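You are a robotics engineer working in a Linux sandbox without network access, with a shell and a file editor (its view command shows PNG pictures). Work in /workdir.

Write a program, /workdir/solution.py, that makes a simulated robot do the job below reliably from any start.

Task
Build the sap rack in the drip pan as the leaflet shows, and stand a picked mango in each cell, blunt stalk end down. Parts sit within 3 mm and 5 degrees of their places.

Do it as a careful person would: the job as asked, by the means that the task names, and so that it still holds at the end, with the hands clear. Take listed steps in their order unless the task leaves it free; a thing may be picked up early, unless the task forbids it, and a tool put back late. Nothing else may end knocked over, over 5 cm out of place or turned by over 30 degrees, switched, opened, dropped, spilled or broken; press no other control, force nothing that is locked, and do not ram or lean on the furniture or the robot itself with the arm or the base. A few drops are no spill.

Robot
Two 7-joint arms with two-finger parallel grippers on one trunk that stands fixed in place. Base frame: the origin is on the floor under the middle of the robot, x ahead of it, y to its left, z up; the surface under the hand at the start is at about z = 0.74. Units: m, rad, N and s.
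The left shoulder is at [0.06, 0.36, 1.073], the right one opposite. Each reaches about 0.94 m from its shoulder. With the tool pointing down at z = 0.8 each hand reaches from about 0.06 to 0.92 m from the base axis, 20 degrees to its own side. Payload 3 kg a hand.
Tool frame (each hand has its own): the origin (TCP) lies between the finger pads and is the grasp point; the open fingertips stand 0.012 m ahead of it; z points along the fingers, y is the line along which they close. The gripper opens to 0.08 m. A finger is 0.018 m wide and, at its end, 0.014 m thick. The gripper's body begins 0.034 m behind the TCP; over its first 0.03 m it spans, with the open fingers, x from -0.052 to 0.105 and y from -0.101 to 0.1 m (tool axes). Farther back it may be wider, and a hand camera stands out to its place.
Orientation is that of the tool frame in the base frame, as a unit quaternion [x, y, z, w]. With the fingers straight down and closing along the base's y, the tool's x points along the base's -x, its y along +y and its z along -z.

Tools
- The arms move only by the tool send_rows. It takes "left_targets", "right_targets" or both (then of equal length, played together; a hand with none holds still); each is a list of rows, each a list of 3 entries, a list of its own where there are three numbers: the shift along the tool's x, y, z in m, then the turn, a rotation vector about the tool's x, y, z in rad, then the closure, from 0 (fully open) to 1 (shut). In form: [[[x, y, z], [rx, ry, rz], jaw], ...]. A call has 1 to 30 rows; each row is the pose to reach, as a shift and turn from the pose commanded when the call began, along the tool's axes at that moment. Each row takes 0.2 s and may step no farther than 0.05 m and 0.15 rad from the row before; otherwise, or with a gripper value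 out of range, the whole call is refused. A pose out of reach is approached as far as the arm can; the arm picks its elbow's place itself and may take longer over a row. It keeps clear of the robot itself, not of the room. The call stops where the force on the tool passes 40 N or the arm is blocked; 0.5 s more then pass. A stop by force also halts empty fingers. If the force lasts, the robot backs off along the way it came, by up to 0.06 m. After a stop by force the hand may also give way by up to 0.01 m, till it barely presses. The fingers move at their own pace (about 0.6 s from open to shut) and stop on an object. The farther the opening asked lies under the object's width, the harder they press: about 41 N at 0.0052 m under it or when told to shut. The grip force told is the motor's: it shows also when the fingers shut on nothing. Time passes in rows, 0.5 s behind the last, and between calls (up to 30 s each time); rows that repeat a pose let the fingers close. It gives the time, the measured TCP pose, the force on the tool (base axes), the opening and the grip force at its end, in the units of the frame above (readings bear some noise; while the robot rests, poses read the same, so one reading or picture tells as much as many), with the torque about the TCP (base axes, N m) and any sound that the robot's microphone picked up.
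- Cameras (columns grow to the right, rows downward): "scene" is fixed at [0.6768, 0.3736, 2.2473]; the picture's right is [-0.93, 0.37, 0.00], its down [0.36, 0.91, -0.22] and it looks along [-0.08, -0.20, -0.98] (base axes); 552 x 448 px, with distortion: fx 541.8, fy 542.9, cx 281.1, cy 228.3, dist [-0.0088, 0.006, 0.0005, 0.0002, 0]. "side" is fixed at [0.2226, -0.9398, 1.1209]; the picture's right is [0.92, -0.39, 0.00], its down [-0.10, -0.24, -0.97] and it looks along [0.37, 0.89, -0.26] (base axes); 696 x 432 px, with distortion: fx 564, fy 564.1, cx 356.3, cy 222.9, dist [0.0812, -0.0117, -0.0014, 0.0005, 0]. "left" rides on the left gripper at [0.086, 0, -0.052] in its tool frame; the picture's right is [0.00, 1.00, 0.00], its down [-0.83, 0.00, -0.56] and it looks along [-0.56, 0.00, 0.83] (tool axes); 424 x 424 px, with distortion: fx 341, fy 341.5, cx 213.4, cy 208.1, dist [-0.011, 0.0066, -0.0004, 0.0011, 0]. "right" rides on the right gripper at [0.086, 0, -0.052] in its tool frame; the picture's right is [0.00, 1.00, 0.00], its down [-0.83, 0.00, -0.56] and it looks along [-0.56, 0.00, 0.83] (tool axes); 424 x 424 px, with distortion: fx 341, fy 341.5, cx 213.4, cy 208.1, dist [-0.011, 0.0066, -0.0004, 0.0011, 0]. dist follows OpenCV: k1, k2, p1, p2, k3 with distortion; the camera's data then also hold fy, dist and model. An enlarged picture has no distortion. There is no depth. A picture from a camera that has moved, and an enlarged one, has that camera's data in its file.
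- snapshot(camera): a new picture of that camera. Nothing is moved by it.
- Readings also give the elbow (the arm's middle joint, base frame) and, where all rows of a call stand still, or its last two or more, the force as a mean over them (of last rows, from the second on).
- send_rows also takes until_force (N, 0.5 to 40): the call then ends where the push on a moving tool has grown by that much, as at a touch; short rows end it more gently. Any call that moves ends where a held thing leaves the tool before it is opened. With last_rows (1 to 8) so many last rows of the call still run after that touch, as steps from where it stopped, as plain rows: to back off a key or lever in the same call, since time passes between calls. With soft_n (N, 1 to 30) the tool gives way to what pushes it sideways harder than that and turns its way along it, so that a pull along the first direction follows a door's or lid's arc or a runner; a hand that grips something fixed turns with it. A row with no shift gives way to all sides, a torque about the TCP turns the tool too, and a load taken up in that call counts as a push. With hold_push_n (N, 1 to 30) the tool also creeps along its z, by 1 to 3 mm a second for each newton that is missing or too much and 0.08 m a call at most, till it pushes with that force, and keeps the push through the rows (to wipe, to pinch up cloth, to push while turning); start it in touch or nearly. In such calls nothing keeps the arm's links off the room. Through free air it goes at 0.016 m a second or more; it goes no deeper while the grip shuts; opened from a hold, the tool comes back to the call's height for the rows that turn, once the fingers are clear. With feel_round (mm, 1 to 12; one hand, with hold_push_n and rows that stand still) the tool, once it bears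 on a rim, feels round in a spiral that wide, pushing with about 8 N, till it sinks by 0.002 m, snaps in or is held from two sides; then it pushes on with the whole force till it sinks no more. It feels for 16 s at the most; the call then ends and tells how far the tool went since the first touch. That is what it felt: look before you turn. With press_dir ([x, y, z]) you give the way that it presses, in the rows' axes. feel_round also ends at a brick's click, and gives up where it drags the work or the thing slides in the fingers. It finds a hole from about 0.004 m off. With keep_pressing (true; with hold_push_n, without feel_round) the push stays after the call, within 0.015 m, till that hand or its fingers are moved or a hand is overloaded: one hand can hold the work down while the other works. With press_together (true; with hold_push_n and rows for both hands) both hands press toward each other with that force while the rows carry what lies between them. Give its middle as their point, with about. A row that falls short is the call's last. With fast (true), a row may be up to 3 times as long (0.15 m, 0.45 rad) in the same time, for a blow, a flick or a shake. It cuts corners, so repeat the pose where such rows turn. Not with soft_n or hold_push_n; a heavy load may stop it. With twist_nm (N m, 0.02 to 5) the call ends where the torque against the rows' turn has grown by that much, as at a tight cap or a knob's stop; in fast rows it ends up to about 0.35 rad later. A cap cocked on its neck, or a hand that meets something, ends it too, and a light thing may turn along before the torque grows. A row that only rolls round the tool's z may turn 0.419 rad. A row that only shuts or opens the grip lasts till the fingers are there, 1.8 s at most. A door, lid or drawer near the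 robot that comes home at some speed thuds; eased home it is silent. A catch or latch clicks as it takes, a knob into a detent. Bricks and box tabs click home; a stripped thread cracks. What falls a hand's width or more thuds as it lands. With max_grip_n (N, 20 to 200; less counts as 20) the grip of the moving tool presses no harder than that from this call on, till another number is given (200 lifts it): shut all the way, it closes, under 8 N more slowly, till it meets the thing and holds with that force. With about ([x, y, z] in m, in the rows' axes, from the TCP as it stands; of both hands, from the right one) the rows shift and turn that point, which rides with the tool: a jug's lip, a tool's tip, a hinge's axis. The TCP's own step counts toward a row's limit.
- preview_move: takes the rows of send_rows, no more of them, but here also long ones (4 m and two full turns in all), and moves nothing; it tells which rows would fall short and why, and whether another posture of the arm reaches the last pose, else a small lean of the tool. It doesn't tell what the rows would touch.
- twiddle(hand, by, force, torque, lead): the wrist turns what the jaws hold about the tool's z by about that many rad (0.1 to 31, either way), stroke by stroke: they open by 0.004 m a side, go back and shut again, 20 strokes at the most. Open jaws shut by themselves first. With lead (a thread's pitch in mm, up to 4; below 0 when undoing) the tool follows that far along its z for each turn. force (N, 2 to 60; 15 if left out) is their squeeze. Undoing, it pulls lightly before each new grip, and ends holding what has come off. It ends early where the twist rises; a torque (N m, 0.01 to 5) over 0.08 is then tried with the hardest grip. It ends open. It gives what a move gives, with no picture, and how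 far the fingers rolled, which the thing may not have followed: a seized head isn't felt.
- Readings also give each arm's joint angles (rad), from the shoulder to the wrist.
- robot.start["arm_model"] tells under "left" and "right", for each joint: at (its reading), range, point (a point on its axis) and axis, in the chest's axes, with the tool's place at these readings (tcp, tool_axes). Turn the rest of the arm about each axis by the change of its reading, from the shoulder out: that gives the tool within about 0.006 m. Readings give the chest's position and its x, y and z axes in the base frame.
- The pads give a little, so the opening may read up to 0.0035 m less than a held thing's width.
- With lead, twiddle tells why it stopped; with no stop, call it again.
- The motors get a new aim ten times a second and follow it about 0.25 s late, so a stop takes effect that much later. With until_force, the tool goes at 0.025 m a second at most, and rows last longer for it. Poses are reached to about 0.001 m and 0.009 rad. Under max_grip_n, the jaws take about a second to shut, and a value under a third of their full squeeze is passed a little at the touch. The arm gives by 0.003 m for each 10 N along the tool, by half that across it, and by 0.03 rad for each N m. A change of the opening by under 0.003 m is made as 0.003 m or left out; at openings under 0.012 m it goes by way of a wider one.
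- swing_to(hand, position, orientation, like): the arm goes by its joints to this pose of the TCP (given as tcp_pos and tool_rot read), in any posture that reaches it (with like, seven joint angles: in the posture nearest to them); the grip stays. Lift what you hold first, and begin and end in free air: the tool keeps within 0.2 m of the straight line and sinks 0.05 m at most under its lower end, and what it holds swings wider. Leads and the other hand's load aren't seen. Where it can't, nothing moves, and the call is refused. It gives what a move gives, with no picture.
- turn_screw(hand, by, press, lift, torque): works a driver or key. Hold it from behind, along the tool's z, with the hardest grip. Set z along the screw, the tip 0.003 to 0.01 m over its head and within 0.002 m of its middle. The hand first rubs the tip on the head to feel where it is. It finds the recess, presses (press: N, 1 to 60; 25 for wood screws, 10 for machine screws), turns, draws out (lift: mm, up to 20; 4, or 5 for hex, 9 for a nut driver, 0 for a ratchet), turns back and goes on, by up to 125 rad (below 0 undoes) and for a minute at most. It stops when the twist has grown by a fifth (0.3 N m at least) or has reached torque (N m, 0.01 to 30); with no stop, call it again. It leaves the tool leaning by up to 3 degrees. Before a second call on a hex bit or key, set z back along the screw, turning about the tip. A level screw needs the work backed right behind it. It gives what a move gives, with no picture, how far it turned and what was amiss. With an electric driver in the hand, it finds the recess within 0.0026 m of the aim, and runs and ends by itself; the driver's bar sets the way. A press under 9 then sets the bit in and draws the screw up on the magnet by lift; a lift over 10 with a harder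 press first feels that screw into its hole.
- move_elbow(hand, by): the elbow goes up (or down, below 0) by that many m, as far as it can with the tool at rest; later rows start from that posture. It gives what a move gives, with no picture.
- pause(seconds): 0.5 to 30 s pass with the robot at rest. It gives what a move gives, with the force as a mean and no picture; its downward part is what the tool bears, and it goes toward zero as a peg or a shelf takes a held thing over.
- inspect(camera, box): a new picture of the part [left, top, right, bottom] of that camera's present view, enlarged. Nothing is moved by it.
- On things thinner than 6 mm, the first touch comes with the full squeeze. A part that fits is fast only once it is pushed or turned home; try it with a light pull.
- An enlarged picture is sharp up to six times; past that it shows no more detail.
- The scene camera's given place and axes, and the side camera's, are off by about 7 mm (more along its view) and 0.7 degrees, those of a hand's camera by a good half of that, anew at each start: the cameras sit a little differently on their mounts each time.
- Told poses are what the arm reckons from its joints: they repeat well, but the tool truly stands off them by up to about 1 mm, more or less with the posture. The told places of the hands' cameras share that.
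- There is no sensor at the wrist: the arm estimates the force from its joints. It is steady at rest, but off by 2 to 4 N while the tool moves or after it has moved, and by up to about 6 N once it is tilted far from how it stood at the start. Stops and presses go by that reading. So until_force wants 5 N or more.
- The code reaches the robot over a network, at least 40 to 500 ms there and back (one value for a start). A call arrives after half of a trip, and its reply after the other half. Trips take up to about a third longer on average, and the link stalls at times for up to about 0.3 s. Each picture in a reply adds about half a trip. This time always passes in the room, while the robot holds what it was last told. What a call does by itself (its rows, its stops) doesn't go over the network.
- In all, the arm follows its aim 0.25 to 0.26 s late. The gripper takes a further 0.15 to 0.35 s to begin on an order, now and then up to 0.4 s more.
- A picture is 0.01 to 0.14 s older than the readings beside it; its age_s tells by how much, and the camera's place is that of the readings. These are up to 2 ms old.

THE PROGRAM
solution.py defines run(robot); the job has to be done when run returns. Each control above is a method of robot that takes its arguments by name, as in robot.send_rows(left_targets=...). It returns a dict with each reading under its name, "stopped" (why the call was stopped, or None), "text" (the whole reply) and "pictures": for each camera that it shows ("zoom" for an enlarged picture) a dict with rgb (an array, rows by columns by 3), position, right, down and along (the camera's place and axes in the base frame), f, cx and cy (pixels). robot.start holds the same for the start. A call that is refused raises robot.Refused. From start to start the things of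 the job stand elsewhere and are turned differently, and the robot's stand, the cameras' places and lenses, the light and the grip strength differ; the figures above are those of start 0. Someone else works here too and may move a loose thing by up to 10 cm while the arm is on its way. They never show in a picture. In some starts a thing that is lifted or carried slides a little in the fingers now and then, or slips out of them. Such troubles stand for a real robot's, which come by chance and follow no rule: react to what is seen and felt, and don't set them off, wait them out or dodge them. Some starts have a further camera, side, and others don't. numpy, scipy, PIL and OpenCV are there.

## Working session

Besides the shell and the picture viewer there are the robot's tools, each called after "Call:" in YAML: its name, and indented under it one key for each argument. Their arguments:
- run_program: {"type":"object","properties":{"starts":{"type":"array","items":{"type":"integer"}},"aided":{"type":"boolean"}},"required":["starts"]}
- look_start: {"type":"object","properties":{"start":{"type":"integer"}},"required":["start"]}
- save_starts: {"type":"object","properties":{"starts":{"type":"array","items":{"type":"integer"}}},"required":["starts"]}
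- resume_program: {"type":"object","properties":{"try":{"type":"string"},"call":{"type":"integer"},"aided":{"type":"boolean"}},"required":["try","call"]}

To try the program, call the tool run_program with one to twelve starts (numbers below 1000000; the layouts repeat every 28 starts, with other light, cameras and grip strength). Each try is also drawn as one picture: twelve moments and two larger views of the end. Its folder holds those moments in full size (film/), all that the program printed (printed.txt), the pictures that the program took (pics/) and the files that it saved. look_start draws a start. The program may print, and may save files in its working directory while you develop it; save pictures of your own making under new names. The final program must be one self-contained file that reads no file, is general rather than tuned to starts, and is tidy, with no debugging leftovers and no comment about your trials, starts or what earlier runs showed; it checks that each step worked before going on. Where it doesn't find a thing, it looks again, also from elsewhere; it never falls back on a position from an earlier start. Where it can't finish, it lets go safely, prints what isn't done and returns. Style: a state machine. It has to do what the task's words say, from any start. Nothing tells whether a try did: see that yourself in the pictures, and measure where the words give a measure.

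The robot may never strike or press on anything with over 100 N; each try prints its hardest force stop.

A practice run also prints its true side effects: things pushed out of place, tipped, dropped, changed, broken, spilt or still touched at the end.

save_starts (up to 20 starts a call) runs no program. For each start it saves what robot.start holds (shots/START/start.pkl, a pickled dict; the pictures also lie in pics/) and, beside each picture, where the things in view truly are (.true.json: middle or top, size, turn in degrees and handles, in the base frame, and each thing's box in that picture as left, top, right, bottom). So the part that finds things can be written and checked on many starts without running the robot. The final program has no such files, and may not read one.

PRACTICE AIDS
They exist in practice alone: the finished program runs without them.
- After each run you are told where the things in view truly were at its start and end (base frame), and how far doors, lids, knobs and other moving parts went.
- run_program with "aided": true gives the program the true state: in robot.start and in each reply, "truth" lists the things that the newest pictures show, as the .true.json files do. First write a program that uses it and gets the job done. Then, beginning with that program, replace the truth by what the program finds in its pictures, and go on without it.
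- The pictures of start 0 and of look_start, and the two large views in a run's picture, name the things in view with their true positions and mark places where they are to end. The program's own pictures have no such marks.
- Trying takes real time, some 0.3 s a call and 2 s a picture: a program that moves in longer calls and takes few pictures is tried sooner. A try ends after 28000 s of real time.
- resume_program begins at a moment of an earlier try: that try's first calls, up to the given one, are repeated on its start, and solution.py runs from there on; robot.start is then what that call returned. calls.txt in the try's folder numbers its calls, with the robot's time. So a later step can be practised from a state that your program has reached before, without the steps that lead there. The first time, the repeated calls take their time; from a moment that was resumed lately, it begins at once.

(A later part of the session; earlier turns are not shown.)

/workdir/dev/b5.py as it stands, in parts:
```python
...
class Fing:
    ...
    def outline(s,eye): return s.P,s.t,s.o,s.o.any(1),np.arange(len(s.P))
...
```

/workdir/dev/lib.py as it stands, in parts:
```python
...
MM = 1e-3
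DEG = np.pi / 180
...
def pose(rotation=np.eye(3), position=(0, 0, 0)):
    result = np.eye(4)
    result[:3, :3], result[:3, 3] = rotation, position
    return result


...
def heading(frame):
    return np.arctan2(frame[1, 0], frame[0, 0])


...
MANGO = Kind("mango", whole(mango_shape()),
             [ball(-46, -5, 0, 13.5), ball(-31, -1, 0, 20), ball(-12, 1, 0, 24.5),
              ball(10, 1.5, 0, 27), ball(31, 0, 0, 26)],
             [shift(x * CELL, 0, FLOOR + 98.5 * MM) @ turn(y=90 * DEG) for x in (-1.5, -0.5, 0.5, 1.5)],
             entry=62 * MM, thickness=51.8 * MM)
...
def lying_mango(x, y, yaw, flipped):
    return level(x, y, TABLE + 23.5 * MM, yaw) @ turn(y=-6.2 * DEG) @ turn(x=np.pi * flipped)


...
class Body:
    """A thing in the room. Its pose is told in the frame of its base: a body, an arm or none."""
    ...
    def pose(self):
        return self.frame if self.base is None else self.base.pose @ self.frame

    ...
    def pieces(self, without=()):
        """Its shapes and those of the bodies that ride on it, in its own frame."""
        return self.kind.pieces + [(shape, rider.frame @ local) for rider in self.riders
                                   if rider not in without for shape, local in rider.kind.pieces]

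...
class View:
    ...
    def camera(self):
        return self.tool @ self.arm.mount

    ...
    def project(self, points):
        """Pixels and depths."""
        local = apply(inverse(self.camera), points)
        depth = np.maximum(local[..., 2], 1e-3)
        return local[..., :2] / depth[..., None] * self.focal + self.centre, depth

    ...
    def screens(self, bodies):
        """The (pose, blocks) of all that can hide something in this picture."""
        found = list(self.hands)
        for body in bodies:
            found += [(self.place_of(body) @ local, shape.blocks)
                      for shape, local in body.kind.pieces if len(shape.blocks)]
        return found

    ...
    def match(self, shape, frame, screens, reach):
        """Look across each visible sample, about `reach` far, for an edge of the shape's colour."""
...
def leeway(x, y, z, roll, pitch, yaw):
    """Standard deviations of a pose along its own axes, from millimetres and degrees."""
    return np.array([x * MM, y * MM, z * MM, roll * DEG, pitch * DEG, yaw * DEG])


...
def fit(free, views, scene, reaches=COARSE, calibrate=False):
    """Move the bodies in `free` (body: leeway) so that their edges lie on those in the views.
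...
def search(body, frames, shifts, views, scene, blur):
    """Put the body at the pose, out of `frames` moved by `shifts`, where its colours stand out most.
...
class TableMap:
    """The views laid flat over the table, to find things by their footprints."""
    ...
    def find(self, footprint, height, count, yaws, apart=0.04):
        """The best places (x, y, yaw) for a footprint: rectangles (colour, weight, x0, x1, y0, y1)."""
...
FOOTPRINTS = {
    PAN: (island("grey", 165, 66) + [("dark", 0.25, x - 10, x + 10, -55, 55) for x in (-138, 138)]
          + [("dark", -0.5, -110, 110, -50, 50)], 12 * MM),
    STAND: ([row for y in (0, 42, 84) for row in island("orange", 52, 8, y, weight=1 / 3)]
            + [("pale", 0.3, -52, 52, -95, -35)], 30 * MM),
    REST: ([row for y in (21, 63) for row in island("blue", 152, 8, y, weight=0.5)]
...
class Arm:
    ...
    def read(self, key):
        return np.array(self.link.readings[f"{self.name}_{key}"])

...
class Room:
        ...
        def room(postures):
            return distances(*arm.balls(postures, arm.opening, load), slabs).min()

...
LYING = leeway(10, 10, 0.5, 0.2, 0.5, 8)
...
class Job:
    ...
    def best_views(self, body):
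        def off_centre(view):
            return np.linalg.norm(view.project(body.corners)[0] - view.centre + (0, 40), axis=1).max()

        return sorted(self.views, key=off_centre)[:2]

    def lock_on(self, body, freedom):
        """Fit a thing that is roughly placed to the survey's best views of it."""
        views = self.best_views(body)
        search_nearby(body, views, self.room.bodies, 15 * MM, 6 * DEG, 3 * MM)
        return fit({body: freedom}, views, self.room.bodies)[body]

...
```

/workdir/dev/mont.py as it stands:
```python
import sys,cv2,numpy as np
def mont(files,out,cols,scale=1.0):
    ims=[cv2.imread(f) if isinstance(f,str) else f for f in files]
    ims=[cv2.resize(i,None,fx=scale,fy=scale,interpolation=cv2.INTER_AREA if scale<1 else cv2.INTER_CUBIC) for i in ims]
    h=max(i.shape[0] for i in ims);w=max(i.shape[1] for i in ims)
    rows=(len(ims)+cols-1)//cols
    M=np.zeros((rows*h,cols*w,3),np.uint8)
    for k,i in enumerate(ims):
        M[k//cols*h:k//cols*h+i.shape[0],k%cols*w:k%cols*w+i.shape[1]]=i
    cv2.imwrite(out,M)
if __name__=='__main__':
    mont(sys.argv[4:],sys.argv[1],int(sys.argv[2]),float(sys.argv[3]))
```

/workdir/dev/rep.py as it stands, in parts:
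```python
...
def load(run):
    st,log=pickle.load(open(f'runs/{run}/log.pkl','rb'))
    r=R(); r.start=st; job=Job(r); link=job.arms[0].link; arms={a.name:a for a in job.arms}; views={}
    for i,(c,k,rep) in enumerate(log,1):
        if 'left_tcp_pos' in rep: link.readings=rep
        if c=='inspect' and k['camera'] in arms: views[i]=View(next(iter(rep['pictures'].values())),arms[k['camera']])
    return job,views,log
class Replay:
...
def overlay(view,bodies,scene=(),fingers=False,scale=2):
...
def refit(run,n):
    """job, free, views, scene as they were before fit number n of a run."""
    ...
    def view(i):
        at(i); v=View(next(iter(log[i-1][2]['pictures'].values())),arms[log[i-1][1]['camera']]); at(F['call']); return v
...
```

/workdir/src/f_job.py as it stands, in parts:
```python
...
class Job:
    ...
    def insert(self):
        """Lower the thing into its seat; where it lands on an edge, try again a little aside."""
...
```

```bash
cd /workdir && cat src/f_job.py; cat dev/debug.py; cat dev/rep.py dev/rp.py
```

```text
# ---------------------------------------------------------------- the job

SURE = 0.45
IN_STORE = leeway(2, 0.5, 0.3, 1.5, 0.3, 0.5)
IN_RACK = leeway(2, 2, 3, 2, 2, 2)
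LYING = leeway(10, 10, 0.5, 0.2, 0.5, 8)
STANDING = leeway(5, 5, 5, 10, 10, 10)
UNMOVED = leeway(1.5, 1.5, 0.4, 0.1, 0.1, 0.4)
IN_HAND = {MANGO: leeway(3, 1, 3, 3, 5, 3), ROD: leeway(2, 0.15, 1, 0.01, 2, 0.2)}
FLAT_IN_HAND = leeway(2, 0.15, 2, 0.3, 2, 0.2)
TOUCH = 8


class State(Enum):
    SURVEY = auto()
    CALIBRATE = auto()
    CHOOSE = auto()
    APPROACH = auto()
    GRASP = auto()
    CARRY = auto()
    INSERT = auto()
    RELEASE = auto()
    CHECK = auto()
    RECOVER = auto()
    FINISH = auto()
    DONE = auto()


class Job:
    """The state machine. Each state is the method of its name and gives the next state."""
    PATIENCE = 4

    def __init__(self, robot):
        self.arms = Link(robot).arms
        self.room = Room(self.arms)
        self.plan = None
        self.views = []
        self.doubtful = []
        self.calibrated = self.watching = False
        self.setbacks = 0

    def run(self):
        state = State.SURVEY
        while state is not State.DONE:
            try:
                state = getattr(self, state.name.lower())()
            except Setback as setback:
                print(f"{state.name.lower()}: {setback}")
                state = State.DONE if state is State.FINISH else State.RECOVER

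    @property
    def pan(self):
        return self.room.pan

    def take_turn(self, arm):
        """Get the other arm out of this one's way."""
        self.room.park(arm.other)

    # ------------------------------------------------------------ finding things

    def survey(self):
        """Look the table over from above and find everything on it."""
        self.views = []
        free = [arm for arm in self.arms[::-1] if not arm.riders]
        across = [(0.45, -0.16), (0.72, -0.16)] if len(free) == 1 else []
        for arm in free:
            self.take_turn(arm)
            views = []
            for x, y in [(0.45, 0.36), (0.72, 0.36), (0.72, 0.1), (0.45, 0.1)] + across:
                tool = arm.aim(turn(y=12 * DEG) @ POINT_DOWN, np.array([x, arm.side * y, TABLE]), 0.56)
                if self.room.visit(arm, [tool]):
                    views.append(arm.look())
            if not self.calibrated:
                arm.cast = colour_cast([view.picture for view in views])
                for view in views:
                    view.classify()
                fit({}, views, [], ROUGH, calibrate=True)
            self.views += views
        table = TableMap(self.views)
        for kind in (PAN, STAND, REST, LEAFLET):
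            if self.room.all(kind):
                self.follow_fixture(*self.room.all(kind))
            else:
                self.find_fixture(kind, table)
        self.find_mangoes(table)
        self.doubtful = [body for kind in LEAFLET_ORDER for body in self.room.loose(kind)]
        return State.CHOOSE if self.calibrated else State.CALIBRATE

    def best_views(self, body):
        def off_centre(view):
            return np.linalg.norm(view.project(body.corners)[0] - view.centre + (0, 40), axis=1).max()

        return sorted(self.views, key=off_centre)[:2]

    def lock_on(self, body, freedom):
        """Fit a thing that is roughly placed to the survey's best views of it."""
        views = self.best_views(body)
        search_nearby(body, views, self.room.bodies, 15 * MM, 6 * DEG, 3 * MM)
        return fit({body: freedom}, views, self.room.bodies)[body]

    def find_fixture(self, kind, table):
        body = Body(kind, np.eye(4))
        body.riders = [Body(part, frame, body) for part, frame in STORES.get(kind, ())]
        yaws = np.arange(*{PAN: (0, 180), LEAFLET: (-120, -60)}.get(kind, (0, 360)), 3) * DEG
        results = []
        for x, y, yaw in table.find(*FOOTPRINTS[kind], 3, yaws, apart=0.02):
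            body.frame = level(x, y, TABLE, yaw)
            results.append((self.lock_on(body, ON_TABLE), body.frame))
        share, body.frame = max(results, key=lambda result: result[0], default=(0, body.frame))
        if share < 0.3:
            raise Setback(f"the {kind.name} was not found")
        self.room.bodies += [body] + body.riders

    def follow_fixture(self, body):
        """Find a thing again that may have been pushed aside. An empty store can't be told from the table."""
        before = body.frame
        if body.pieces() and self.lock_on(body, ON_TABLE) < SURE:
            body.frame = before
            search_nearby(body, self.best_views(body), self.room.bodies, 0.13, 45 * DEG, 8 * MM)
            if self.lock_on(body, ON_TABLE) < 0.3:
                body.frame = before
                raise Setback(f"the {body.kind.name} was not found")

    def find_mangoes(self, table):
        self.room.bodies = [body for body in self.room.bodies if body.kind is not MANGO or body.base]
        for x, y, yaw in table.find(*FOOTPRINTS[MANGO], 12, np.arange(0, 180, 10) * DEG, apart=0.045):
            if len(self.room.all(MANGO)) == len(MANGO.seats):
                break
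            if distances(np.array([[x, y, TABLE + 0.02]]), 0, self.room.slabs(), floor=0) < 0.012:
                continue
            body, results = Body(MANGO, np.eye(4)), []
            for end, flipped in product((0, np.pi), (False, True)):
                body.frame = lying_mango(x, y, yaw + end, flipped)
                results.append((self.lock_on(body, leeway(10, 10, 1, 3, 2, 8)), body.frame))
            share, body.frame = max(results, key=lambda result: result[0])
            if share > 0.4:
                body.frame = laid_down(body.frame)
                self.room.bodies.append(body)

    def calibrate(self):
        """Find how each camera sits on its hand, from all round the parts that wait near it."""
        stores = self.room.all(STAND) + self.room.all(REST)
        for arm in self.arms:
            self.take_turn(arm)
            store = max(stores, key=lambda body: arm.side * body.pose[1, 3])
            views = []
            for roll in (-70, 0, 70):
                tools = [arm.aim(turn(z=(roll + extra) * DEG) @ turn(y=12 * DEG) @ POINT_DOWN,
                                 store.pose[:3, 3] + 0.04 * UP, 0.3) for extra in (0, -0.4 * roll)]
                if any(self.room.visit(arm, [tool]) for tool in tools):
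                    views.append(arm.look())
            search_nearby(store, views, self.room.bodies, 8 * MM, 2 * DEG, 2 * MM)
            fit({store: ON_TABLE}, views, self.room.bodies, calibrate=True)
            views += [view for view in self.views if view.arm is arm]
            shares = fit({store: ON_TABLE, self.pan: ON_TABLE}, views, self.room.bodies, calibrate=True)
            if shares[store] < SURE:
                raise Setback(f"the {arm.name} camera could not be calibrated")
        self.calibrated = True
        return State.CHOOSE

    def confirm(self, free, views, least=SURE):
        """Fit things to new pictures; all of them have to be about where they were thought to be."""
        before = {body: body.frame for body in free}
        shares = fit(free, views, self.room.bodies)
        worst = min(free, key=shares.get)
        if shares[worst] < least:
            for body, frame in before.items():
                body.frame = frame
            raise Setback(f"the {worst.kind.name} is not where it was")

    # ------------------------------------------------------------ planning

    def choose(self):
        """Plan the next step of the leaflet; but first move aside what the rack would wall in."""
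        room = self.room
        kinds = [kind for kind in LEAFLET_ORDER if room.free_seats(kind)]
        if not kinds:
            return State.FINISH
        if not room.loose(kinds[0]):
            raise Setback(f"a {kinds[0].name} is missing")
        self.doubtful = [body for body in self.doubtful if body.kind in kinds[1:]
                         and room.cost_to_seat(body, room.free_seats(body.kind)) > AWKWARD]
        detours = (room.detour(body, room.free_seats(body.kind)) for body in self.doubtful
                   if not any(arm.riders for arm in self.arms))
        self.plan = next(filter(None, detours), None) or room.next_move(kinds[0])
        if not self.plan:
            raise Setback(f"there is no way to bring a {kinds[0].name} to the rack")
        self.doubtful = [body for body in self.doubtful if body is not self.plan.body]
        return State.CARRY if self.plan.over_thing is None else State.APPROACH

    # ------------------------------------------------------------ taking a thing

    def approach(self):
        """Come down over the thing, measuring it on the way."""
        arm, body, grip = self.plan.arm, self.plan.body, self.plan.grip
        self.take_turn(arm)
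        arm.set_opening(grip.width + grip.play)
        self.room.travel(arm, self.plan.over_thing)
        for height in (HOVER, 0.05):
            arm.glide(shift(z=height) @ body.pose @ grip.frame)
            view = arm.look((body.base or body).corners)
            if body.base is None:
                self.confirm({body: LYING}, [view])
            else:
                self.confirm({body.base: ON_TABLE}, [view])
                fit({body: IN_STORE}, [view], self.room.bodies, FINE)
        return State.GRASP

    def grasp(self):
        arm, body, grip = self.plan.arm, self.plan.body, self.plan.grip
        tool = body.pose @ grip.frame
        arm.settle(shift(z=0.04) @ tool)
        arm.glide(tool, 5 * MM, until_force=TOUCH)
        arm.settle(tool)
        if body.kind is MANGO:
            arm.close_gently(grip.width)
        else:
            arm.set_opening(0, max_grip_n=45)
        if not arm.holds(body.kind):
            raise Setback(f"the fingers missed the {body.kind.name}")
        body.rebase(arm)
        body.frame = inverse(grip.frame)
        arm.glide(shift(z=0.025) @ tool, 5 * MM, until_force=2 * TOUCH)
        arm.glide(shift(z=HOVER) @ tool)
        return State.CARRY

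    # ------------------------------------------------------------ placing it

    def tool_at_goal(self, height=0.0):
        return shift(z=height) @ self.plan.goal.pose @ inverse(self.plan.body.frame)

    def look_at_load(self):
        """Pictures of the thing in the hand and of its goal, from that hand and from the watching one."""
        arm, body, goal = self.plan.arm, self.plan.body, self.plan.goal
        views = [arm.look()]
        if self.watching:
            views.append(arm.other.look(np.r_[body.corners, apply(goal.pose, body.kind.corners)], 0.04))
        return views

    def measure_load(self):
        """Find how the thing lies in the fingers, and where its goal is."""
        arm, body, goal = self.plan.arm, self.plan.body, self.plan.goal
        if not arm.holds(body.kind):
            raise Setback(f"the {body.kind.name} has slipped out of the fingers")
        views = self.look_at_load()
        if goal.base and (self.watching or body.kind is not MANGO):
            self.confirm({goal.base: UNMOVED}, views, 0.3)
        for view in views:
            view.told = view.tool
        if body.kind is ROD:        # its own hand's camera sees neither of its ends
            views = views[1:]
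        if not views:
            return
        load = Body(GRIPPED_MANGO if body.kind is MANGO else body.kind, body.frame, arm)
        scene = [other for other in self.room.bodies if other is not body]
        freedom = {load: IN_HAND.get(body.kind, FLAT_IN_HAND)}
        results = [(fit(freedom, views, scene)[load], load.frame)]
        if results[0][0] < 0.7:
            slides = grid(span(15 * MM, 2.5 * MM), [0], span(15 * MM, 2.5 * MM)) @ arm.pose[:3, :3].T
            search(load, [arm.pose @ turn(y=a) @ body.frame for a in span(45 * DEG, 3 * DEG)],
                   slides, views[-1:], scene, 2 * MM)
            results.append((fit(freedom, views, scene)[load], load.frame))
        body.frame = max(results, key=lambda result: result[0])[1]

    def carry(self):
        """Bring the thing over its goal. If it has shifted in the fingers, the plan is made anew."""
        arm, body, goal = self.plan.arm, self.plan.body, self.plan.goal
        self.take_turn(arm)
        self.room.travel(arm, self.plan.over_goal)
        arm.glide(self.tool_at_goal(HOVER))
        self.watching = self.room.watch(arm, apply(goal.pose, body.kind.corners).mean(axis=0))
        self.measure_load()
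        distance, angle = gap(inverse(body.frame), self.plan.grip.frame)
        if distance > 5 * MM or angle > 5 * DEG:
            self.plan = self.room.plan(body, [goal])
            if not self.plan or self.plan.cost > AWKWARD:
                return State.CHOOSE
            return State.CARRY
        return State.INSERT

    def insert(self):
        """Lower the thing into its seat; where it lands on an edge, try again a little aside."""
        arm, body, goal = self.plan.arm, self.plan.body, self.plan.goal
        entry = body.kind.entry
        for aside in (0, 1, -1, 2, -2):
            arm.glide(self.tool_at_goal(entry + 8 * MM))
            self.measure_load()
            step = shift(*goal.pose[:3, 0] * aside * MM * (body.kind is not MANGO))
            arm.settle(step @ self.tool_at_goal(entry + 4 * MM))
            arm.line(step @ self.tool_at_goal(-0.7 * MM), 2.5 * MM, until_force=TOUCH)
            if body.pose[2, 3] - goal.pose[2, 3] < (6 if body.kind is MANGO else 2) * MM:
                return State.RELEASE
            arm.glide(shift(z=0.01) @ arm.pose, 5 * MM)
        raise Setback(f"the {body.kind.name} does not go into its place")

    def release(self):
        arm, body, goal = self.plan.arm, self.plan.body, self.plan.goal
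        body.rebase(goal.base)
        arm.set_opening(arm.opening + 0.01)
        arm.glide(shift(z=0.04) @ arm.pose, 5 * MM, until_force=TOUCH)
        arm.glide(shift(z=HOVER - 0.04) @ arm.pose)
        return State.CHECK

    def check(self):
        """See that the thing sits in its seat."""
        arm, body, goal = self.plan.arm, self.plan.body, self.plan.goal
        if goal.base is None:
            body.frame = laid_down(body.frame)
        if goal.base is not self.pan:
            return State.CHOOSE
        views = self.look_at_load()
        self.take_turn(arm)
        views.insert(0, self.room.overlook(arm, self.pan, 0.3))
        if body.kind is MANGO:
            place = body.pose
            frames = [shift(*place[:3, 3] - 0.035 * UP) @ turn(x * DEG, y * DEG) @ shift(z=0.035) @ pose(place[:3, :3])
                      for x, y in grid(span(21, 7), span(21, 7))]
            search(body, frames, grid(span(4 * MM, 2 * MM), span(4 * MM, 2 * MM), [0]), views, self.room.bodies, 2 * MM)
        fit({self.pan: ON_TABLE, body: STANDING if body.kind is MANGO else IN_RACK}, views, self.room.bodies)
        body.seat = goal.seat
        if body.kind is not MANGO:
            body.frame = goal.frame
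        return State.CHOOSE

    # ------------------------------------------------------------ trouble and the end

    def recover(self):
        """Back away from the trouble, so as to look at everything anew."""
        self.setbacks += 1
        if self.setbacks > self.PATIENCE:
            return State.FINISH
        for arm in self.arms:
            for body in list(arm.riders):
                if not arm.holds(body.kind):
                    self.room.forget(body)
            if not arm.riders and arm.squeeze > 1.5:
                arm.set_opening(arm.opening + 0.01)
            rise = TABLE + 0.24 - arm.pose[2, 3]
            if rise > 0:
                arm.line(shift(z=min(rise, HOVER)) @ arm.pose, 0.01, until_force=2 * TOUCH)
        return State.SURVEY

    def finish(self):
        for arm in self.arms:
            self.room.park(arm)
        return State.DONE


def run(robot):
    Job(robot).run()


# ================================================================ debug hooks (never in the final build)
import pickle as _pickle, time as _time, os as _os, traceback as _tb
np.set_printoptions(precision=2, suppress=True, linewidth=200)
_D = dict(n=0, log=[], txt=[], calls=0, t0=_time.time(), truth={})
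def _say(*a):
    _D['txt'].append(f"[{_D['calls']}] " + ' '.join(str(x) for x in a))
def _v(T):
    v = to_vector(T); return np.r_[v[:3] / MM, v[3:] / DEG]
def _overlay(view, bodies, scene):
    im = np.ascontiguousarray(view.picture['rgb'][..., ::-1]).copy()
    scene = list(scene) + [b for body in bodies for b in [body] + body.riders if b not in scene]
    sc = view.screens(scene)
    for body in bodies:
        for shape, local in body.pieces(without=bodies):
            fr = view.place_of(body) @ local
            e = view.edges(shape, fr, sc); m = view.match(shape, fr, sc, 0.6 * MM)
            if m is None: continue
            for p, o, g in zip(e[1], e[3], m.confirmed):
                im[int(round(p[1])), int(round(p[0]))] = ((0, 255, 0) if g else (0, 0, 255)) if o else (255, 255, 0)
    return im
_fit = fit
def fit(free, views, scene, reaches=COARSE, calibrate=False):
    before = {b: b.frame for b in free}
    _ids = {id(b): i for i, b in enumerate(list(scene) + [b for b in free if b not in scene])}
    _D.setdefault('fits', {})[_D['n'] + 1] = dict(
        bodies=[(b.kind.name + ('*' if b.kind is GRIPPED_MANGO else ''), b.frame, getattr(b.base, 'name', None) or _ids.get(id(b.base)), b.seat) for b in list(scene) + [b for b in free if b not in scene]],
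        free={_ids[id(b)]: l for b, l in free.items()}, views=[(v.call, v.told) for v in views], call=_D['calls'], reaches=reaches,
        arms={a.name: (a.mount, a.cast) for a in views[0].arm.link.arms})
    r = _fit(free, views, scene, reaches, calibrate)
    _D['n'] += 1
    for b in (free if _D.get('draw', True) else ()):
        _say(f"fit{_D['n']} {b.kind.name} share {r[b]:.2f} moved", _v(inverse(before[b]) @ b.frame), 'at', b.pose[:3, 3] / MM, f"{heading(b.pose)/DEG:.1f}")
    if calibrate: _say('mount', views[0].arm.name, _v(inverse(Arm.MOUNT) @ views[0].arm.mount))
    if free and _D.get('draw', True):
        _os.makedirs('dbg', exist_ok=True)
        cv2.imwrite(f"dbg/{_D['n']:03d}.png", np.hstack([_overlay(v, list(free), scene) for v in (views[:1] + views[1:][-1:])]))
    return r
_vinit = View.__init__
def _vi(self, picture, arm):
    self.call = _D['calls']; _vinit(self, picture, arm)
View.__init__ = _vi
_call = Link.call
def _logged(self, control, **k):
    _D['calls'] += 1
    try:
        r = _call(self, control, **k)
    except NoWay as e:
        _D['calls'] -= 1; _say('REFUSED', control, e); raise
    except Setback as e:
        _D['log'].append((control, k, self.readings)); _say('NOTE lost', control, *[(a.pose[:3, 3] / MM).round() for a in self.arms if a.riders], 'thud' if 'thud' in self.readings['text'] else ''); raise
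    _D['log'].append((control, k, r))
    if r.get('stopped'): _say('stopped:', r['stopped'][:110])
    if 'sound' in r.get('text', '').lower() or 'heard' in r.get('text', '').lower(): _say('text:', r['text'][-200:])
    if control == 'send_rows':
        h = 'left' if 'left_targets' in k else 'right'
        if 'until_force' in k or k[h + '_targets'][-1][0] == [0, 0, 0]:
            _say(h, 'at', np.array(r[h + '_tcp_pos']) / MM, 'F', np.array(r[h + '_force']), 'w', r[h + '_gripper_width'], 'g', r[h + '_grip_force'])
    return r
Link.call = _logged
def _wrap(name):
    f = getattr(Job, name)
    def g(self):
        _say('==', name, f"cpu {_time.process_time():.0f}s real {_time.time()-_D['t0']:.0f}s")
        _D['job'] = self
        _D['draw'] = name != 'survey' or self.calibrated
        try: r = f(self)
        except Setback as e: _say('SETBACK', e); raise
        finally: open('debug.txt', 'w').write('\n'.join(_D['txt']) + '\n')
        if name == 'choose' and self.plan and r is not State.FINISH:
            p = self.plan; _say('plan', p.arm.name, p.body.kind.name, 'seat', p.goal.seat, f'cost {p.cost:.1f}', 'lean', round(np.degrees(np.arcsin(p.grip.frame[0, 2]))), 'x', round(p.grip.frame[0, 3] / MM), 'camx', round(p.grip.frame[0, 0], 1), 'az', round(np.degrees(np.arctan2(p.goal.frame[1, 1], p.goal.frame[0, 1]))), p.over_goal)
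        if name == 'check' and self.plan.goal.base:
            b = self.plan.body
            if b.kind is MANGO: _say('mango in pan', b.frame[:3, 3] / MM, 'axis', b.frame[:3, 0], f'lean {np.degrees(np.arccos(-b.frame[2, 0])):.0f}')
        if name in ('survey', 'calibrate'):
            for b in self.room.bodies:
                if b.base is None: _say('  ', b.kind.name, b.pose[:3, 3] / MM, f"{heading(b.pose)/DEG:.1f}", f"up {b.pose[2,2]:.1f}")
        return r
    setattr(Job, name, g)
for _s in State:
    if _s is not State.DONE: _wrap(_s.name.lower())
_watch = Room.watch
def _w(self, holder, point):
    r = _watch(self, holder, point)
    if not r: _say('NOWATCH')
    return r
Room.watch = _w
def run(robot):
    try: Job(robot).run()
    except Exception: _say(_tb.format_exc()); raise
    finally:
        if 'truth' in robot.start:
            _T = robot.snapshot(camera='scene')['truth']
            _p = [t for t in _T if t['name'] == 'drip pan']
            if _p:
                _P = inverse(level(*_p[0]['centre'][:2], TABLE, _p[0]['yaw'] * DEG))
                _say('TRUTH', '; '.join(f"{t['name'].split()[-1]} {np.round(apply(_P, t['centre']) / MM).astype(int)} y{(t['yaw'] - _p[0]['yaw'] + 180) % 360 - 180:.0f} t{t['tilt']} h{(t['foot_top_z'][1]-t['foot_top_z'][0])/MM:.0f}" for t in _T if t['name'].split()[-1] in ('plate', 'rod', 'rail', 'divider', 'mango')))
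        open('debug.txt', 'w').write('\n'.join(_D['txt']) + '\n')
        _pickle.dump((robot.start, _D['log']), open('log.pkl', 'wb'))
        _pickle.dump(_D.get('fits'), open('fits.pkl', 'wb'))
# offline: rebuild Views from a run's log
import sys; sys.path.insert(0,'/workdir/dev')
from lib import *
import pickle
from mont import mont
np.set_printoptions(precision=2,suppress=True,linewidth=200)
def v6(T):
    v=to_vector(T); return np.r_[v[:3]/MM,v[3:]/DEG]
class R: pass
def load(run):
    st,log=pickle.load(open(f'runs/{run}/log.pkl','rb'))
    r=R(); r.start=st; job=Job(r); link=job.arms[0].link; arms={a.name:a for a in job.arms}; views={}
    for i,(c,k,rep) in enumerate(log,1):
        if 'left_tcp_pos' in rep: link.readings=rep
        if c=='inspect' and k['camera'] in arms: views[i]=View(next(iter(rep['pictures'].values())),arms[k['camera']])
    return job,views,log
class Replay:
    """A robot that gives the logged replies in order."""
    class Refused(Exception): pass
    def __init__(s,run):
        s.start,s.log=pickle.load(open(f'runs/{run}/log.pkl','rb')); s.i=0
    def __getattr__(s,name):
        def f(**k):
            while s.log[s.i][0]!=name and name=='inspect':
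                s.i+=1
            if s.log[s.i][0]!=name: return next(r for c,_,r in s.log[s.i::-1] if 'left_tcp_pos' in r and c!='inspect')
            s.i+=1; return s.log[s.i-1][2]
        return f
def overlay(view,bodies,scene=(),fingers=False,scale=2):
    im=cv2.resize(np.ascontiguousarray(view.picture['rgb'][...,::-1]),None,fx=scale,fy=scale,interpolation=cv2.INTER_CUBIC)
    scene=list(scene)+[b for body in bodies for b in [body]+body.riders if b not in scene]
    sc=view.screens(scene)
    items=[(sh,view.place_of(b)@l,sc) for b in bodies for sh,l in b.pieces(without=bodies)]
    if fingers: items.append((finger_shape(view.opening)[0],view.tool,[]))
    for shape,fr,sc in items:
        e=view.edges(shape,fr,sc); m=view.match(shape,fr,sc,0.6*MM)
        if m is None: continue
        for p,o,g in zip(e[1],e[3],m.confirmed):
            cv2.circle(im,tuple(int(round(x)) for x in (p+0.5)*scale-0.5),1 if scale>1 else 0,((0,255,0) if g else (0,0,255)) if o else (255,255,0),-1)
    return im

KINDS={k.name:k for k in (PLATE,ROD,RAIL,DIVIDER,MANGO,PAN,STAND,REST,LEAFLET)}; KINDS['mango*']=GRIPPED_MANGO
_cache={}
def refit(run,n):
    """job, free, views, scene as they were before fit number n of a run."""
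    if run not in _cache:
        _cache.clear(); _cache[run]=pickle.load(open(f'runs/{run}/log.pkl','rb')),pickle.load(open(f'runs/{run}/fits.pkl','rb'))
    (st,log),fits=_cache[run]; F=fits[n]
    r=R(); r.start=st; job=Job(r); link=job.arms[0].link; arms={a.name:a for a in job.arms}
    for a in job.arms: a.mount,a.cast=F['arms'][a.name]
    def at(i):
        link.readings=next((rep for c,k,rep in log[i-1::-1] if 'left_tcp_pos' in rep),st)
    def view(i):
        at(i); v=View(next(iter(log[i-1][2]['pictures'].values())),arms[log[i-1][1]['camera']]); at(F['call']); return v
    views=[]
    for i,told in F['views']:
        v=view(i); v.told=v.tool=told; views.append(v)
    B=[Body(KINDS[k],f) for k,f,_,_ in F['bodies']]
    for b,(_,_,base,seat) in zip(B,F['bodies']):
        b.seat=seat
        if base is not None: b.base=arms[base] if isinstance(base,str) else B[base]; b.base.riders.append(b)
    job.room.bodies=B; job.view=view; job.log=log
    return job,{B[i]:l for i,l in F['free'].items()},views,B
# compact report of runs:  python3 dev/rp.py 023
import sys,glob,re
for d in sorted(sum((glob.glob(f'runs/{p}*') for p in sys.argv[1:]),[]),key=lambda d:(d[:8],int(d.split('start')[1]))):
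    try: L=open(d+'/debug.txt').read().split('\n')
    except FileNotFoundError: print(d,'no debug'); continue
    out=[];state=''
    for l in L:
        n=re.match(r'\[(\d+)\]',l); n=n.group(1) if n else ''
        if '== ' in l: state=l.split()[2]
        if ' plan ' in l:
            m=re.search(r'plan (\w)\w+ (?:\w+ )?(\w+) seat (\w+) cost ([\d.]+) lean (-?\d+) x (-?\d+) camx (\S+) az (-?\d+)',l)
            out.append(f'{m[2][:3]}{m[3][0]}{m[1]}'+(f'({m[5]},{m[6]},{"up" if m[7][0]=="-" else "un"},az{m[8]})' if m[2]=='mango' else ''))
        elif 'SETBACK' in l: out.append(f'!![{n}]{l.split("SETBACK")[1][:60]}!!')
        elif 'REFUSED' in l: out.append(f'ref[{n}]')
        elif 'stopped:' in l: out.append(f'~{state[:3]}')
        elif 'lean' in l and 'in pan' in l: out.append('L'+l.split('lean')[1].strip())
        elif 'NOWATCH' in l: out.append('NOWATCH')
        elif 'Traceback' in l: out.append('CRASH')
        elif 'NOTE' in l: out.append(f'<[{n}]{l.split("NOTE")[1]}>')
        elif 'TRUTH' in l: out.append('T:'+','.join(re.findall(r'mango [^;]* (t\d+ h\d+)',l)))
        elif re.search(r'fit\d+ ',l) and state in('carry','insert'):
            m=re.search(r'fit(\d+) (?:\w+ )?(\w+) share ([\d.]+) moved \[([^]]*)\]',l); v=[float(x) for x in m[4].split()]
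            if max(map(abs,v[:3]))>2.5 or max(map(abs,v[3:]))>4 or float(m[3])<0.5: out.append(f'{{f{m[1]} {m[2][:3]} {m[3]} '+','.join(f'{x:.0f}' for x in v)+'}')
    print(d[5:],' '.join(out)); print()
```

```bash
cd /workdir && cat > dev/m1.py <<'E'
import sys; sys.path.insert(0,'/workdir/dev')
from rep import *
import glob
st,log=pickle.load(open('runs/024_start6/log.pkl','rb'))
for t in st['truth']:
    if 'mango' in t['name']: print(t)
job,views,log=load('024_start6')
V=[views[i] for i in sorted(views)[:8]]
print([ (i,views[i].arm.name,views[i].rgb.shape) for i in sorted(views)[:16]])
cv2.imwrite('/tmp/a.png',np.vstack([np.hstack([v.picture['rgb'][...,::-1] for v in V[k:k+4]]) for k in (0,4)]))
E
python3 dev/m1.py; ls runs | tail -22 | tr '\n' ' '
```

```text
{'name': 'picked mango', 'centre': [0.808, -0.169, 0.763], 'size': [0.118, 0.056, 0.05], 'yaw': -8.0, 'tilt': 6, 'foot_top_z': [0.732, 0.794]}
{'name': 'picked mango', 'centre': [0.853, -0.261, 0.763], 'size': [0.118, 0.056, 0.05], 'yaw': 4.0, 'tilt': 6, 'foot_top_z': [0.732, 0.794]}
{'name': 'picked mango', 'centre': [0.811, -0.378, 0.763], 'size': [0.118, 0.056, 0.05], 'yaw': -24.0, 'tilt': 6, 'foot_top_z': [0.732, 0.794]}
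{'name': 'picked mango', 'centre': [0.885, 0.062, 0.763], 'size': [0.118, 0.056, 0.05], 'yaw': -94.0, 'tilt': 6, 'foot_top_z': [0.732, 0.794]}
[(3, 'left', (424, 424, 3)), (5, 'left', (424, 424, 3)), (7, 'left', (424, 424, 3)), (9, 'left', (424, 424, 3)), (12, 'right', (424, 424, 3)), (14, 'right', (424, 424, 3)), (16, 'right', (424, 424, 3)), (18, 'right', (424, 424, 3)), (20, 'right', (424, 424, 3)), (22, 'right', (424, 424, 3)), (24, 'right', (424, 424, 3)), (27, 'left', (424, 424, 3)), (29, 'left', (424, 424, 3)), (31, 'left', (424, 424, 3)), (35, 'left', (424, 424, 3)), (37, 'left', (424, 424, 3))]
021_start4 022_start1 022_start2 022_start3 022_start5 023_start1 023_start3 023_start5 023_start7 024_start10 024_start11 024_start12 024_start13 024_start15 024_start16 024_start17 024_start18 024_start19 024_start6 024_start8 024_start9 025_start13 
```

View /tmp/a.png

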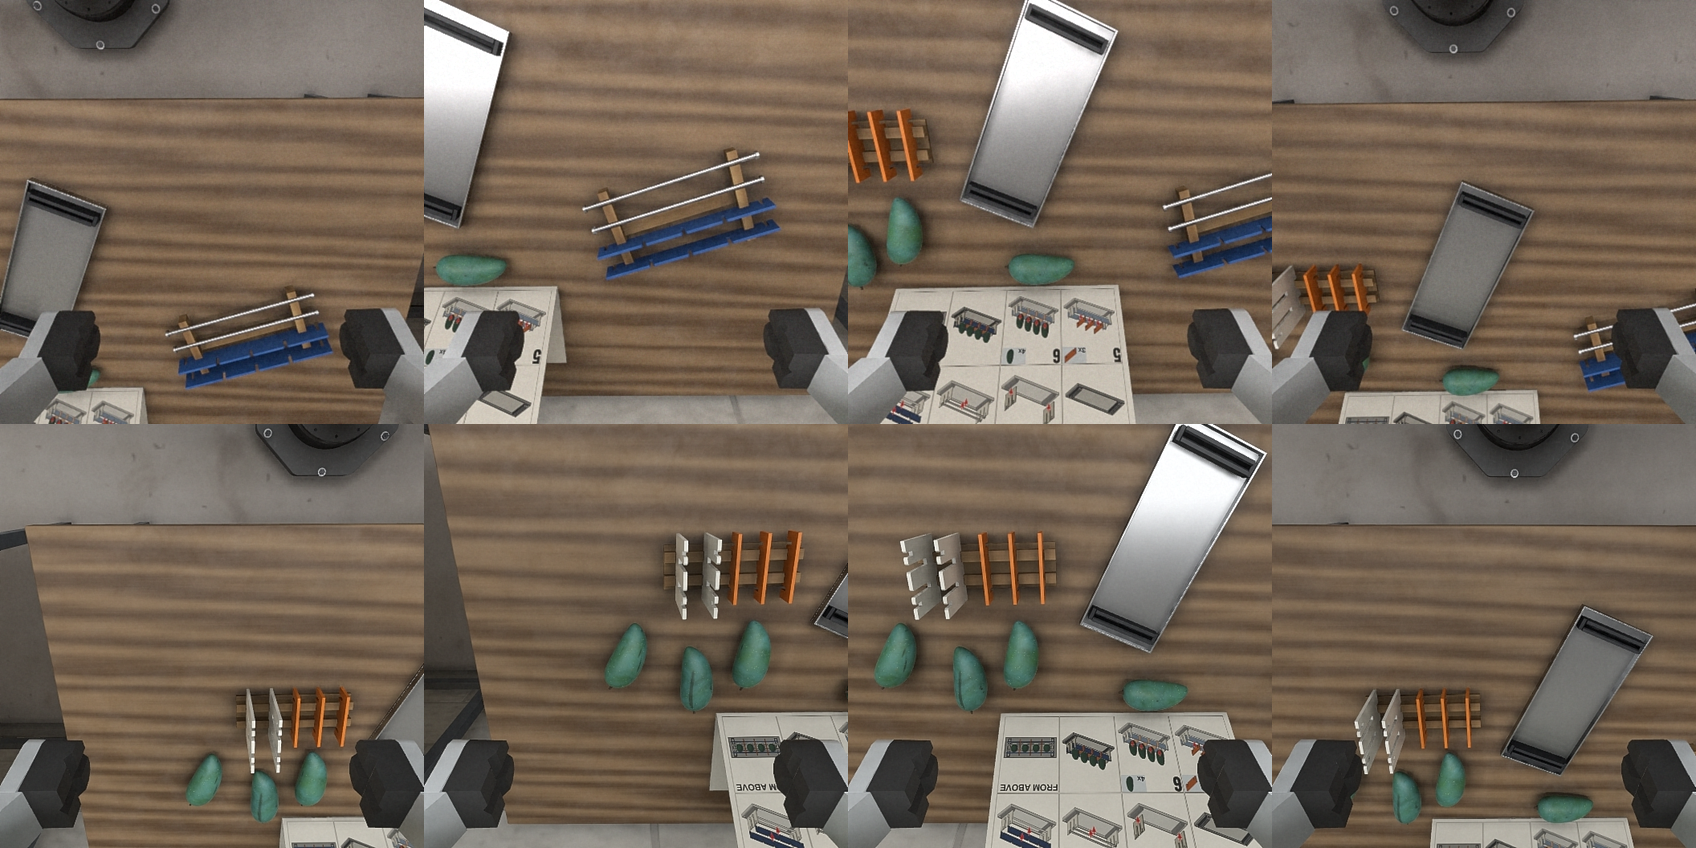

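```bash
cd /workdir && cat > dev/m2.py <<'E'
import sys; sys.path.insert(0,'/workdir/dev')
from rep import *
import glob
def closeness(body,views,scene):
    tot=0;n=0
    for v in views:
        m=v.match(body.kind.pieces[0][0],body.pose,v.screens(scene+[body]),1.0*MM)
        if m is None: continue
        tot+=(m.outline*m.confirmed*np.exp(-0.5*(m.miss/0.5)**2)).sum(); n+=m.outline.sum()
    return tot/max(n,1)
for S in sys.argv[1:]:
    run=f'024_start{S}'
    fits=pickle.load(open(f'runs/{run}/fits.pkl','rb'))
    txt=open(f'runs/{run}/debug.txt').read().split('\n')
    k=next(i for i,l in enumerate(txt) if '== approach' in l)
    import re
    n=int(re.search(r'fit(\d+)',next(l for l in txt[k:] if 'fit' in l)).group(1))
    job,free,views,B=refit(run,n)
    ids=[i for i,(c,k,r) in enumerate(job.log,1) if c=='inspect']
    # survey views = those with high camera
    call=fits[n]['call']
    job.views=[job.view(i) for i in ids if i<call]
    job.views=[v for v in job.views if v.camera[2,3]>1.15][-8:]
    job.room.bodies=[b for b in B if b.kind is not MANGO]
    T=[t for t in job.arms[0].link.robot.start['truth'] if 'mango' in t['name']]
    table=TableMap(job.views)
    for x,y,yaw in table.find(*FOOTPRINTS[MANGO],4,np.arange(0,180,10)*DEG,apart=0.045):
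        t=min(T,key=lambda t:np.hypot(t['centre'][0]-x,t['centre'][1]-y))
        body=Body(MANGO,np.eye(4)); out=[]
        for end,fl in product((0,np.pi),(False,True)):
            body.frame=lying_mango(x,y,yaw+end,fl)
            sh=job.lock_on(body,leeway(10,10,1,3,2,8))
            c=closeness(body,job.best_views(body),job.room.bodies)
            dy=(heading(body.frame)/DEG-t['yaw']+180)%360-180
            out.append((abs(dy)>90,fl,f"{sh:.2f}/{c:.2f}({dy:.0f},{np.hypot(*(body.frame[:2,3]-t['centre'][:2]))/MM:.0f})"))
        print(S,' '.join(o[2] for o in sorted(out)))
E
python3 dev/m2.py 6 9 15 19 18 13
```

```text
6 0.90/0.78(-0,0) 0.34/0.42(9,11) 0.30/0.22(178,19) 0.49/0.31(-177,10)
6 0.85/0.73(1,1) 0.38/0.37(8,10) 0.33/0.25(172,6) 0.47/0.31(-171,8)
6 0.85/0.77(-1,1) 0.41/0.42(9,11) 0.32/0.19(-166,3) 0.45/0.33(-167,2)
6 0.72/0.62(-1,1) 0.51/0.34(-4,4) 0.37/0.22(-179,2) 0.37/0.25(177,4)
9 0.81/0.77(-0,1) 0.36/0.44(8,12) 0.45/0.30(179,11) 0.47/0.28(-178,9)
9 0.60/0.54(-1,1) 0.44/0.24(-12,2) 0.35/0.29(171,11) 0.46/0.31(175,8)
9 0.90/0.73(-0,2) 0.43/0.35(10,12) 0.33/0.24(-175,6) 0.40/0.29(-162,5)
9 0.68/0.64(-1,3) 0.39/0.25(-9,1) 0.34/0.27(-174,3) 0.41/0.25(-177,3)
15 0.77/0.59(1,1) 0.33/0.26(7,9) 0.29/0.24(179,7) 0.43/0.30(-169,4)
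15 0.85/0.74(-1,2) 0.34/0.20(-8,4) 0.33/0.21(163,6) 0.50/0.28(177,9)
15 0.62/0.55(-1,4) 0.40/0.29(-9,4) 0.24/0.14(-174,15) 0.32/0.21(-180,2)
15 0.59/0.52(-1,2) 0.47/0.27(-12,6) 0.41/0.28(156,7) 0.41/0.28(172,8)
19 0.85/0.73(-1,3) 0.40/0.34(7,13) 0.29/0.17(171,11) 0.43/0.25(-178,12)
19 0.33/0.29(9,4) 0.36/0.25(12,12) 0.36/0.20(-169,2) 0.39/0.29(-160,2)
19 0.81/0.65(-1,2) 0.42/0.29(-17,4) 0.34/0.20(178,11) 0.59/0.30(178,11)
19 0.59/0.41(-3,1) 0.43/0.30(-13,2) 0.40/0.21(173,5) 0.52/0.35(173,8)
18 0.91/0.78(-0,1) 0.43/0.26(-9,3) 0.41/0.23(165,5) 0.40/0.30(-179,5)
18 0.77/0.55(-0,1) 0.24/0.21(5,10) 0.26/0.16(174,3) 0.42/0.22(-167,3)
18 0.72/0.67(1,1) 0.34/0.26(9,11) 0.34/0.19(-168,1) 0.37/0.25(-170,5)
18 0.87/0.64(-1,2) 0.46/0.26(-10,2) 0.41/0.24(160,9) 0.50/0.29(172,9)
13 0.93/0.71(-0,2) 0.43/0.26(-17,5) 0.36/0.22(173,18) 0.43/0.30(172,1)
13 0.73/0.65(-1,1) 0.44/0.27(-12,4) 0.24/0.16(176,16) 0.33/0.27(174,14)
13 0.90/0.75(-1,1) 0.42/0.34(8,11) 0.20/0.18(180,21) 0.54/0.27(178,12)
13 0.93/0.72(0,1) 0.35/0.26(-12,3) 0.29/0.25(-176,11) 0.37/0.24(-177,3)
```

```bash
cd /workdir && cat > dev/m3.py <<'E'
import sys; sys.path.insert(0,'/workdir/dev')
from rep import *
import re
def setup(run):
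    fits=pickle.load(open(f'runs/{run}/fits.pkl','rb'))
    txt=open(f'runs/{run}/debug.txt').read().split('\n')
    k=next(i for i,l in enumerate(txt) if '== approach' in l)
    n=int(re.search(r'fit(\d+)',next(l for l in txt[k:] if 'fit' in l)).group(1))
    job,free,views,B=refit(run,n)
    ids=[i for i,(c,k,r) in enumerate(job.log,1) if c=='inspect']
    call=fits[n]['call']
    job.views=[job.view(i) for i in ids if i<call]
    job.views=[v for v in job.views if v.camera[2,3]>1.15][-8:]
    job.room.bodies=[b for b in B if b.kind is not MANGO]
    return job,[t for t in job.arms[0].link.robot.start['truth'] if 'mango' in t['name']]
if __name__=='__main__':
    job,T=setup('024_start19')
    ims=[]
    for t in T:
        body=Body(MANGO,lying_mango(*t['centre'][:2],t['yaw']*DEG,False))
        print(t['centre'],t['yaw'],job.lock_on(body,LYING))
        for v in job.best_views(body):
            im=overlay(v,[body],job.room.bodies,scale=3); p=(v.project(body.pose[:3,3])[0]*3).astype(int)
            im=cv2.copyMakeBorder(im,150,150,150,150,0)[p[1]:p[1]+300,p[0]:p[0]+300]; ims.append(im)
    cv2.imwrite('/tmp/a.png',np.vstack([np.hstack(ims[::2]),np.hstack(ims[1::2])]))
E
python3 dev/m3.py
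```

```text
[0.788, -0.101, 0.763] -20.0 0.8424789946458286
[0.814, -0.193, 0.763] 0.0 0.7770501353569336
[0.933, -0.298, 0.763] 34.0 0.6715107058723222
[0.758, 0.144, 0.763] -89.0 0.6856612346212173
```

View /tmp/a.png

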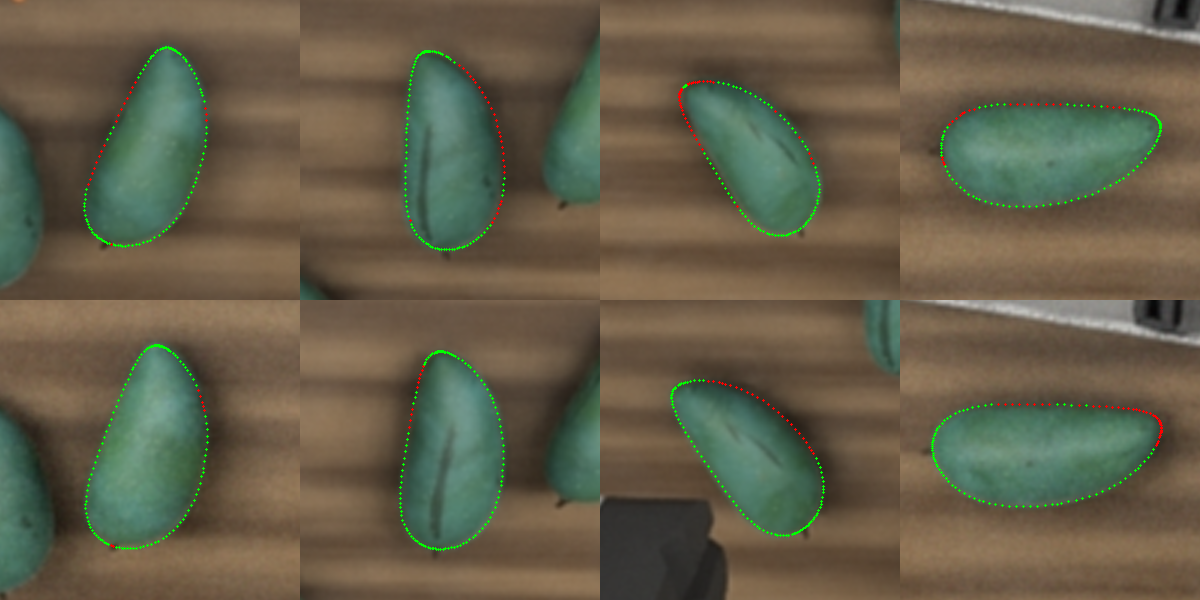

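```bash
cd /workdir && ls runs/024_start6; head -c 1500 runs/024_start6/printed.txt; cat > dev/m4.py <<'E'
import sys,glob,pickle,numpy as np
for d in sorted(glob.glob('runs/02[234]*')):
    st,log=pickle.load(open(d+'/log.pkl','rb'))
    T0={}
    ev=[]
    seen=[(t['name'],np.array(t['centre'])) for t in st['truth']]
    for i,(c,k,r) in enumerate(log,1):
        if c!='inspect': continue
        for t in r.get('truth',[]):
            p=np.array(t['centre'])
            if t['name'].split()[-1] in('pan','stand','rest','leaflet') or ('mango' in t['name'] and p[2]<0.77):
                dd=[np.linalg.norm(p-q) for n,q in seen if n==t['name']]
                if not dd or min(dd)>0.004:
                    ev.append(f"[{i}] {t['name'].split()[-1]} {p[:2]} d={min(dd)*1000 if dd else -1:.0f}"); seen.append((t['name'],p))
    print(d[5:],'; '.join(ev))
E
python3 dev/m4.py
```

```text
calls.txt
dbg
debug.txt
film
film.png
fits.pkl
log.pkl
pics
printed.txt
solution.py
insert: the drip pan is not where it was
approach: the mango is not where it was
carry: the drip pan is not where it was
carry: swing_to was refused: it found no way there; nothing moved
carry: swing_to was refused: it found no way there; nothing moved
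022_start1 [53] leaflet [ 0.967 -0.052] d=-1; [405] mango [ 0.691 -0.36 ] d=24; [405] mango [ 0.592 -0.361] d=99; [425] stand [ 0.519 -0.374] d=8
022_start2 [27] leaflet [0.911 0.185] d=-1; [65] mango [0.494 0.498] d=478
022_start3 [54] leaflet [0.927 0.142] d=-1
022_start5 [51] leaflet [0.917 0.136] d=-1
023_start1 [54] leaflet [ 0.967 -0.052] d=-1
023_start3 [193] leaflet [0.927 0.142] d=-1
023_start5 [54] leaflet [0.917 0.136] d=-1
023_start7 [56] leaflet [0.932 0.102] d=-1
024_start10 [31] leaflet [0.988 0.054] d=-1; [500] mango [ 0.38  -0.037] d=378; [600] mango [ 0.384 -0.041] d=6
024_start11 [55] leaflet [0.92  0.025] d=-1
024_start12 [56] leaflet [0.975 0.115] d=-1
024_start13 [63] leaflet [0.917 0.023] d=-1; [108] mango [ 0.508 -0.474] d=187
024_start15 [27] rest [0.766 0.353] d=-1; [27] leaflet [1.016 0.096] d=-1
024_start16 
024_start17 [27] leaflet [0.947 0.167] d=-1; [420] leaflet [0.952 0.167] d=5
024_start18 [54] leaflet [ 0.973 -0.012] d=-1
024_start19 [38] leaflet [1.04  0.035] d=-1; [95] mango [0.786 0.079] d=71
024_start6 [27] rest [0.784 0.427] d=-1; [84] mango [0.932 0.369] d=799
024_start8 [35] leaflet [1.007 0.022] d=-1; [73] mango [0.423 0.029] d=407
024_start9 [27] leaflet [1.053 0.139] d=-1
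```

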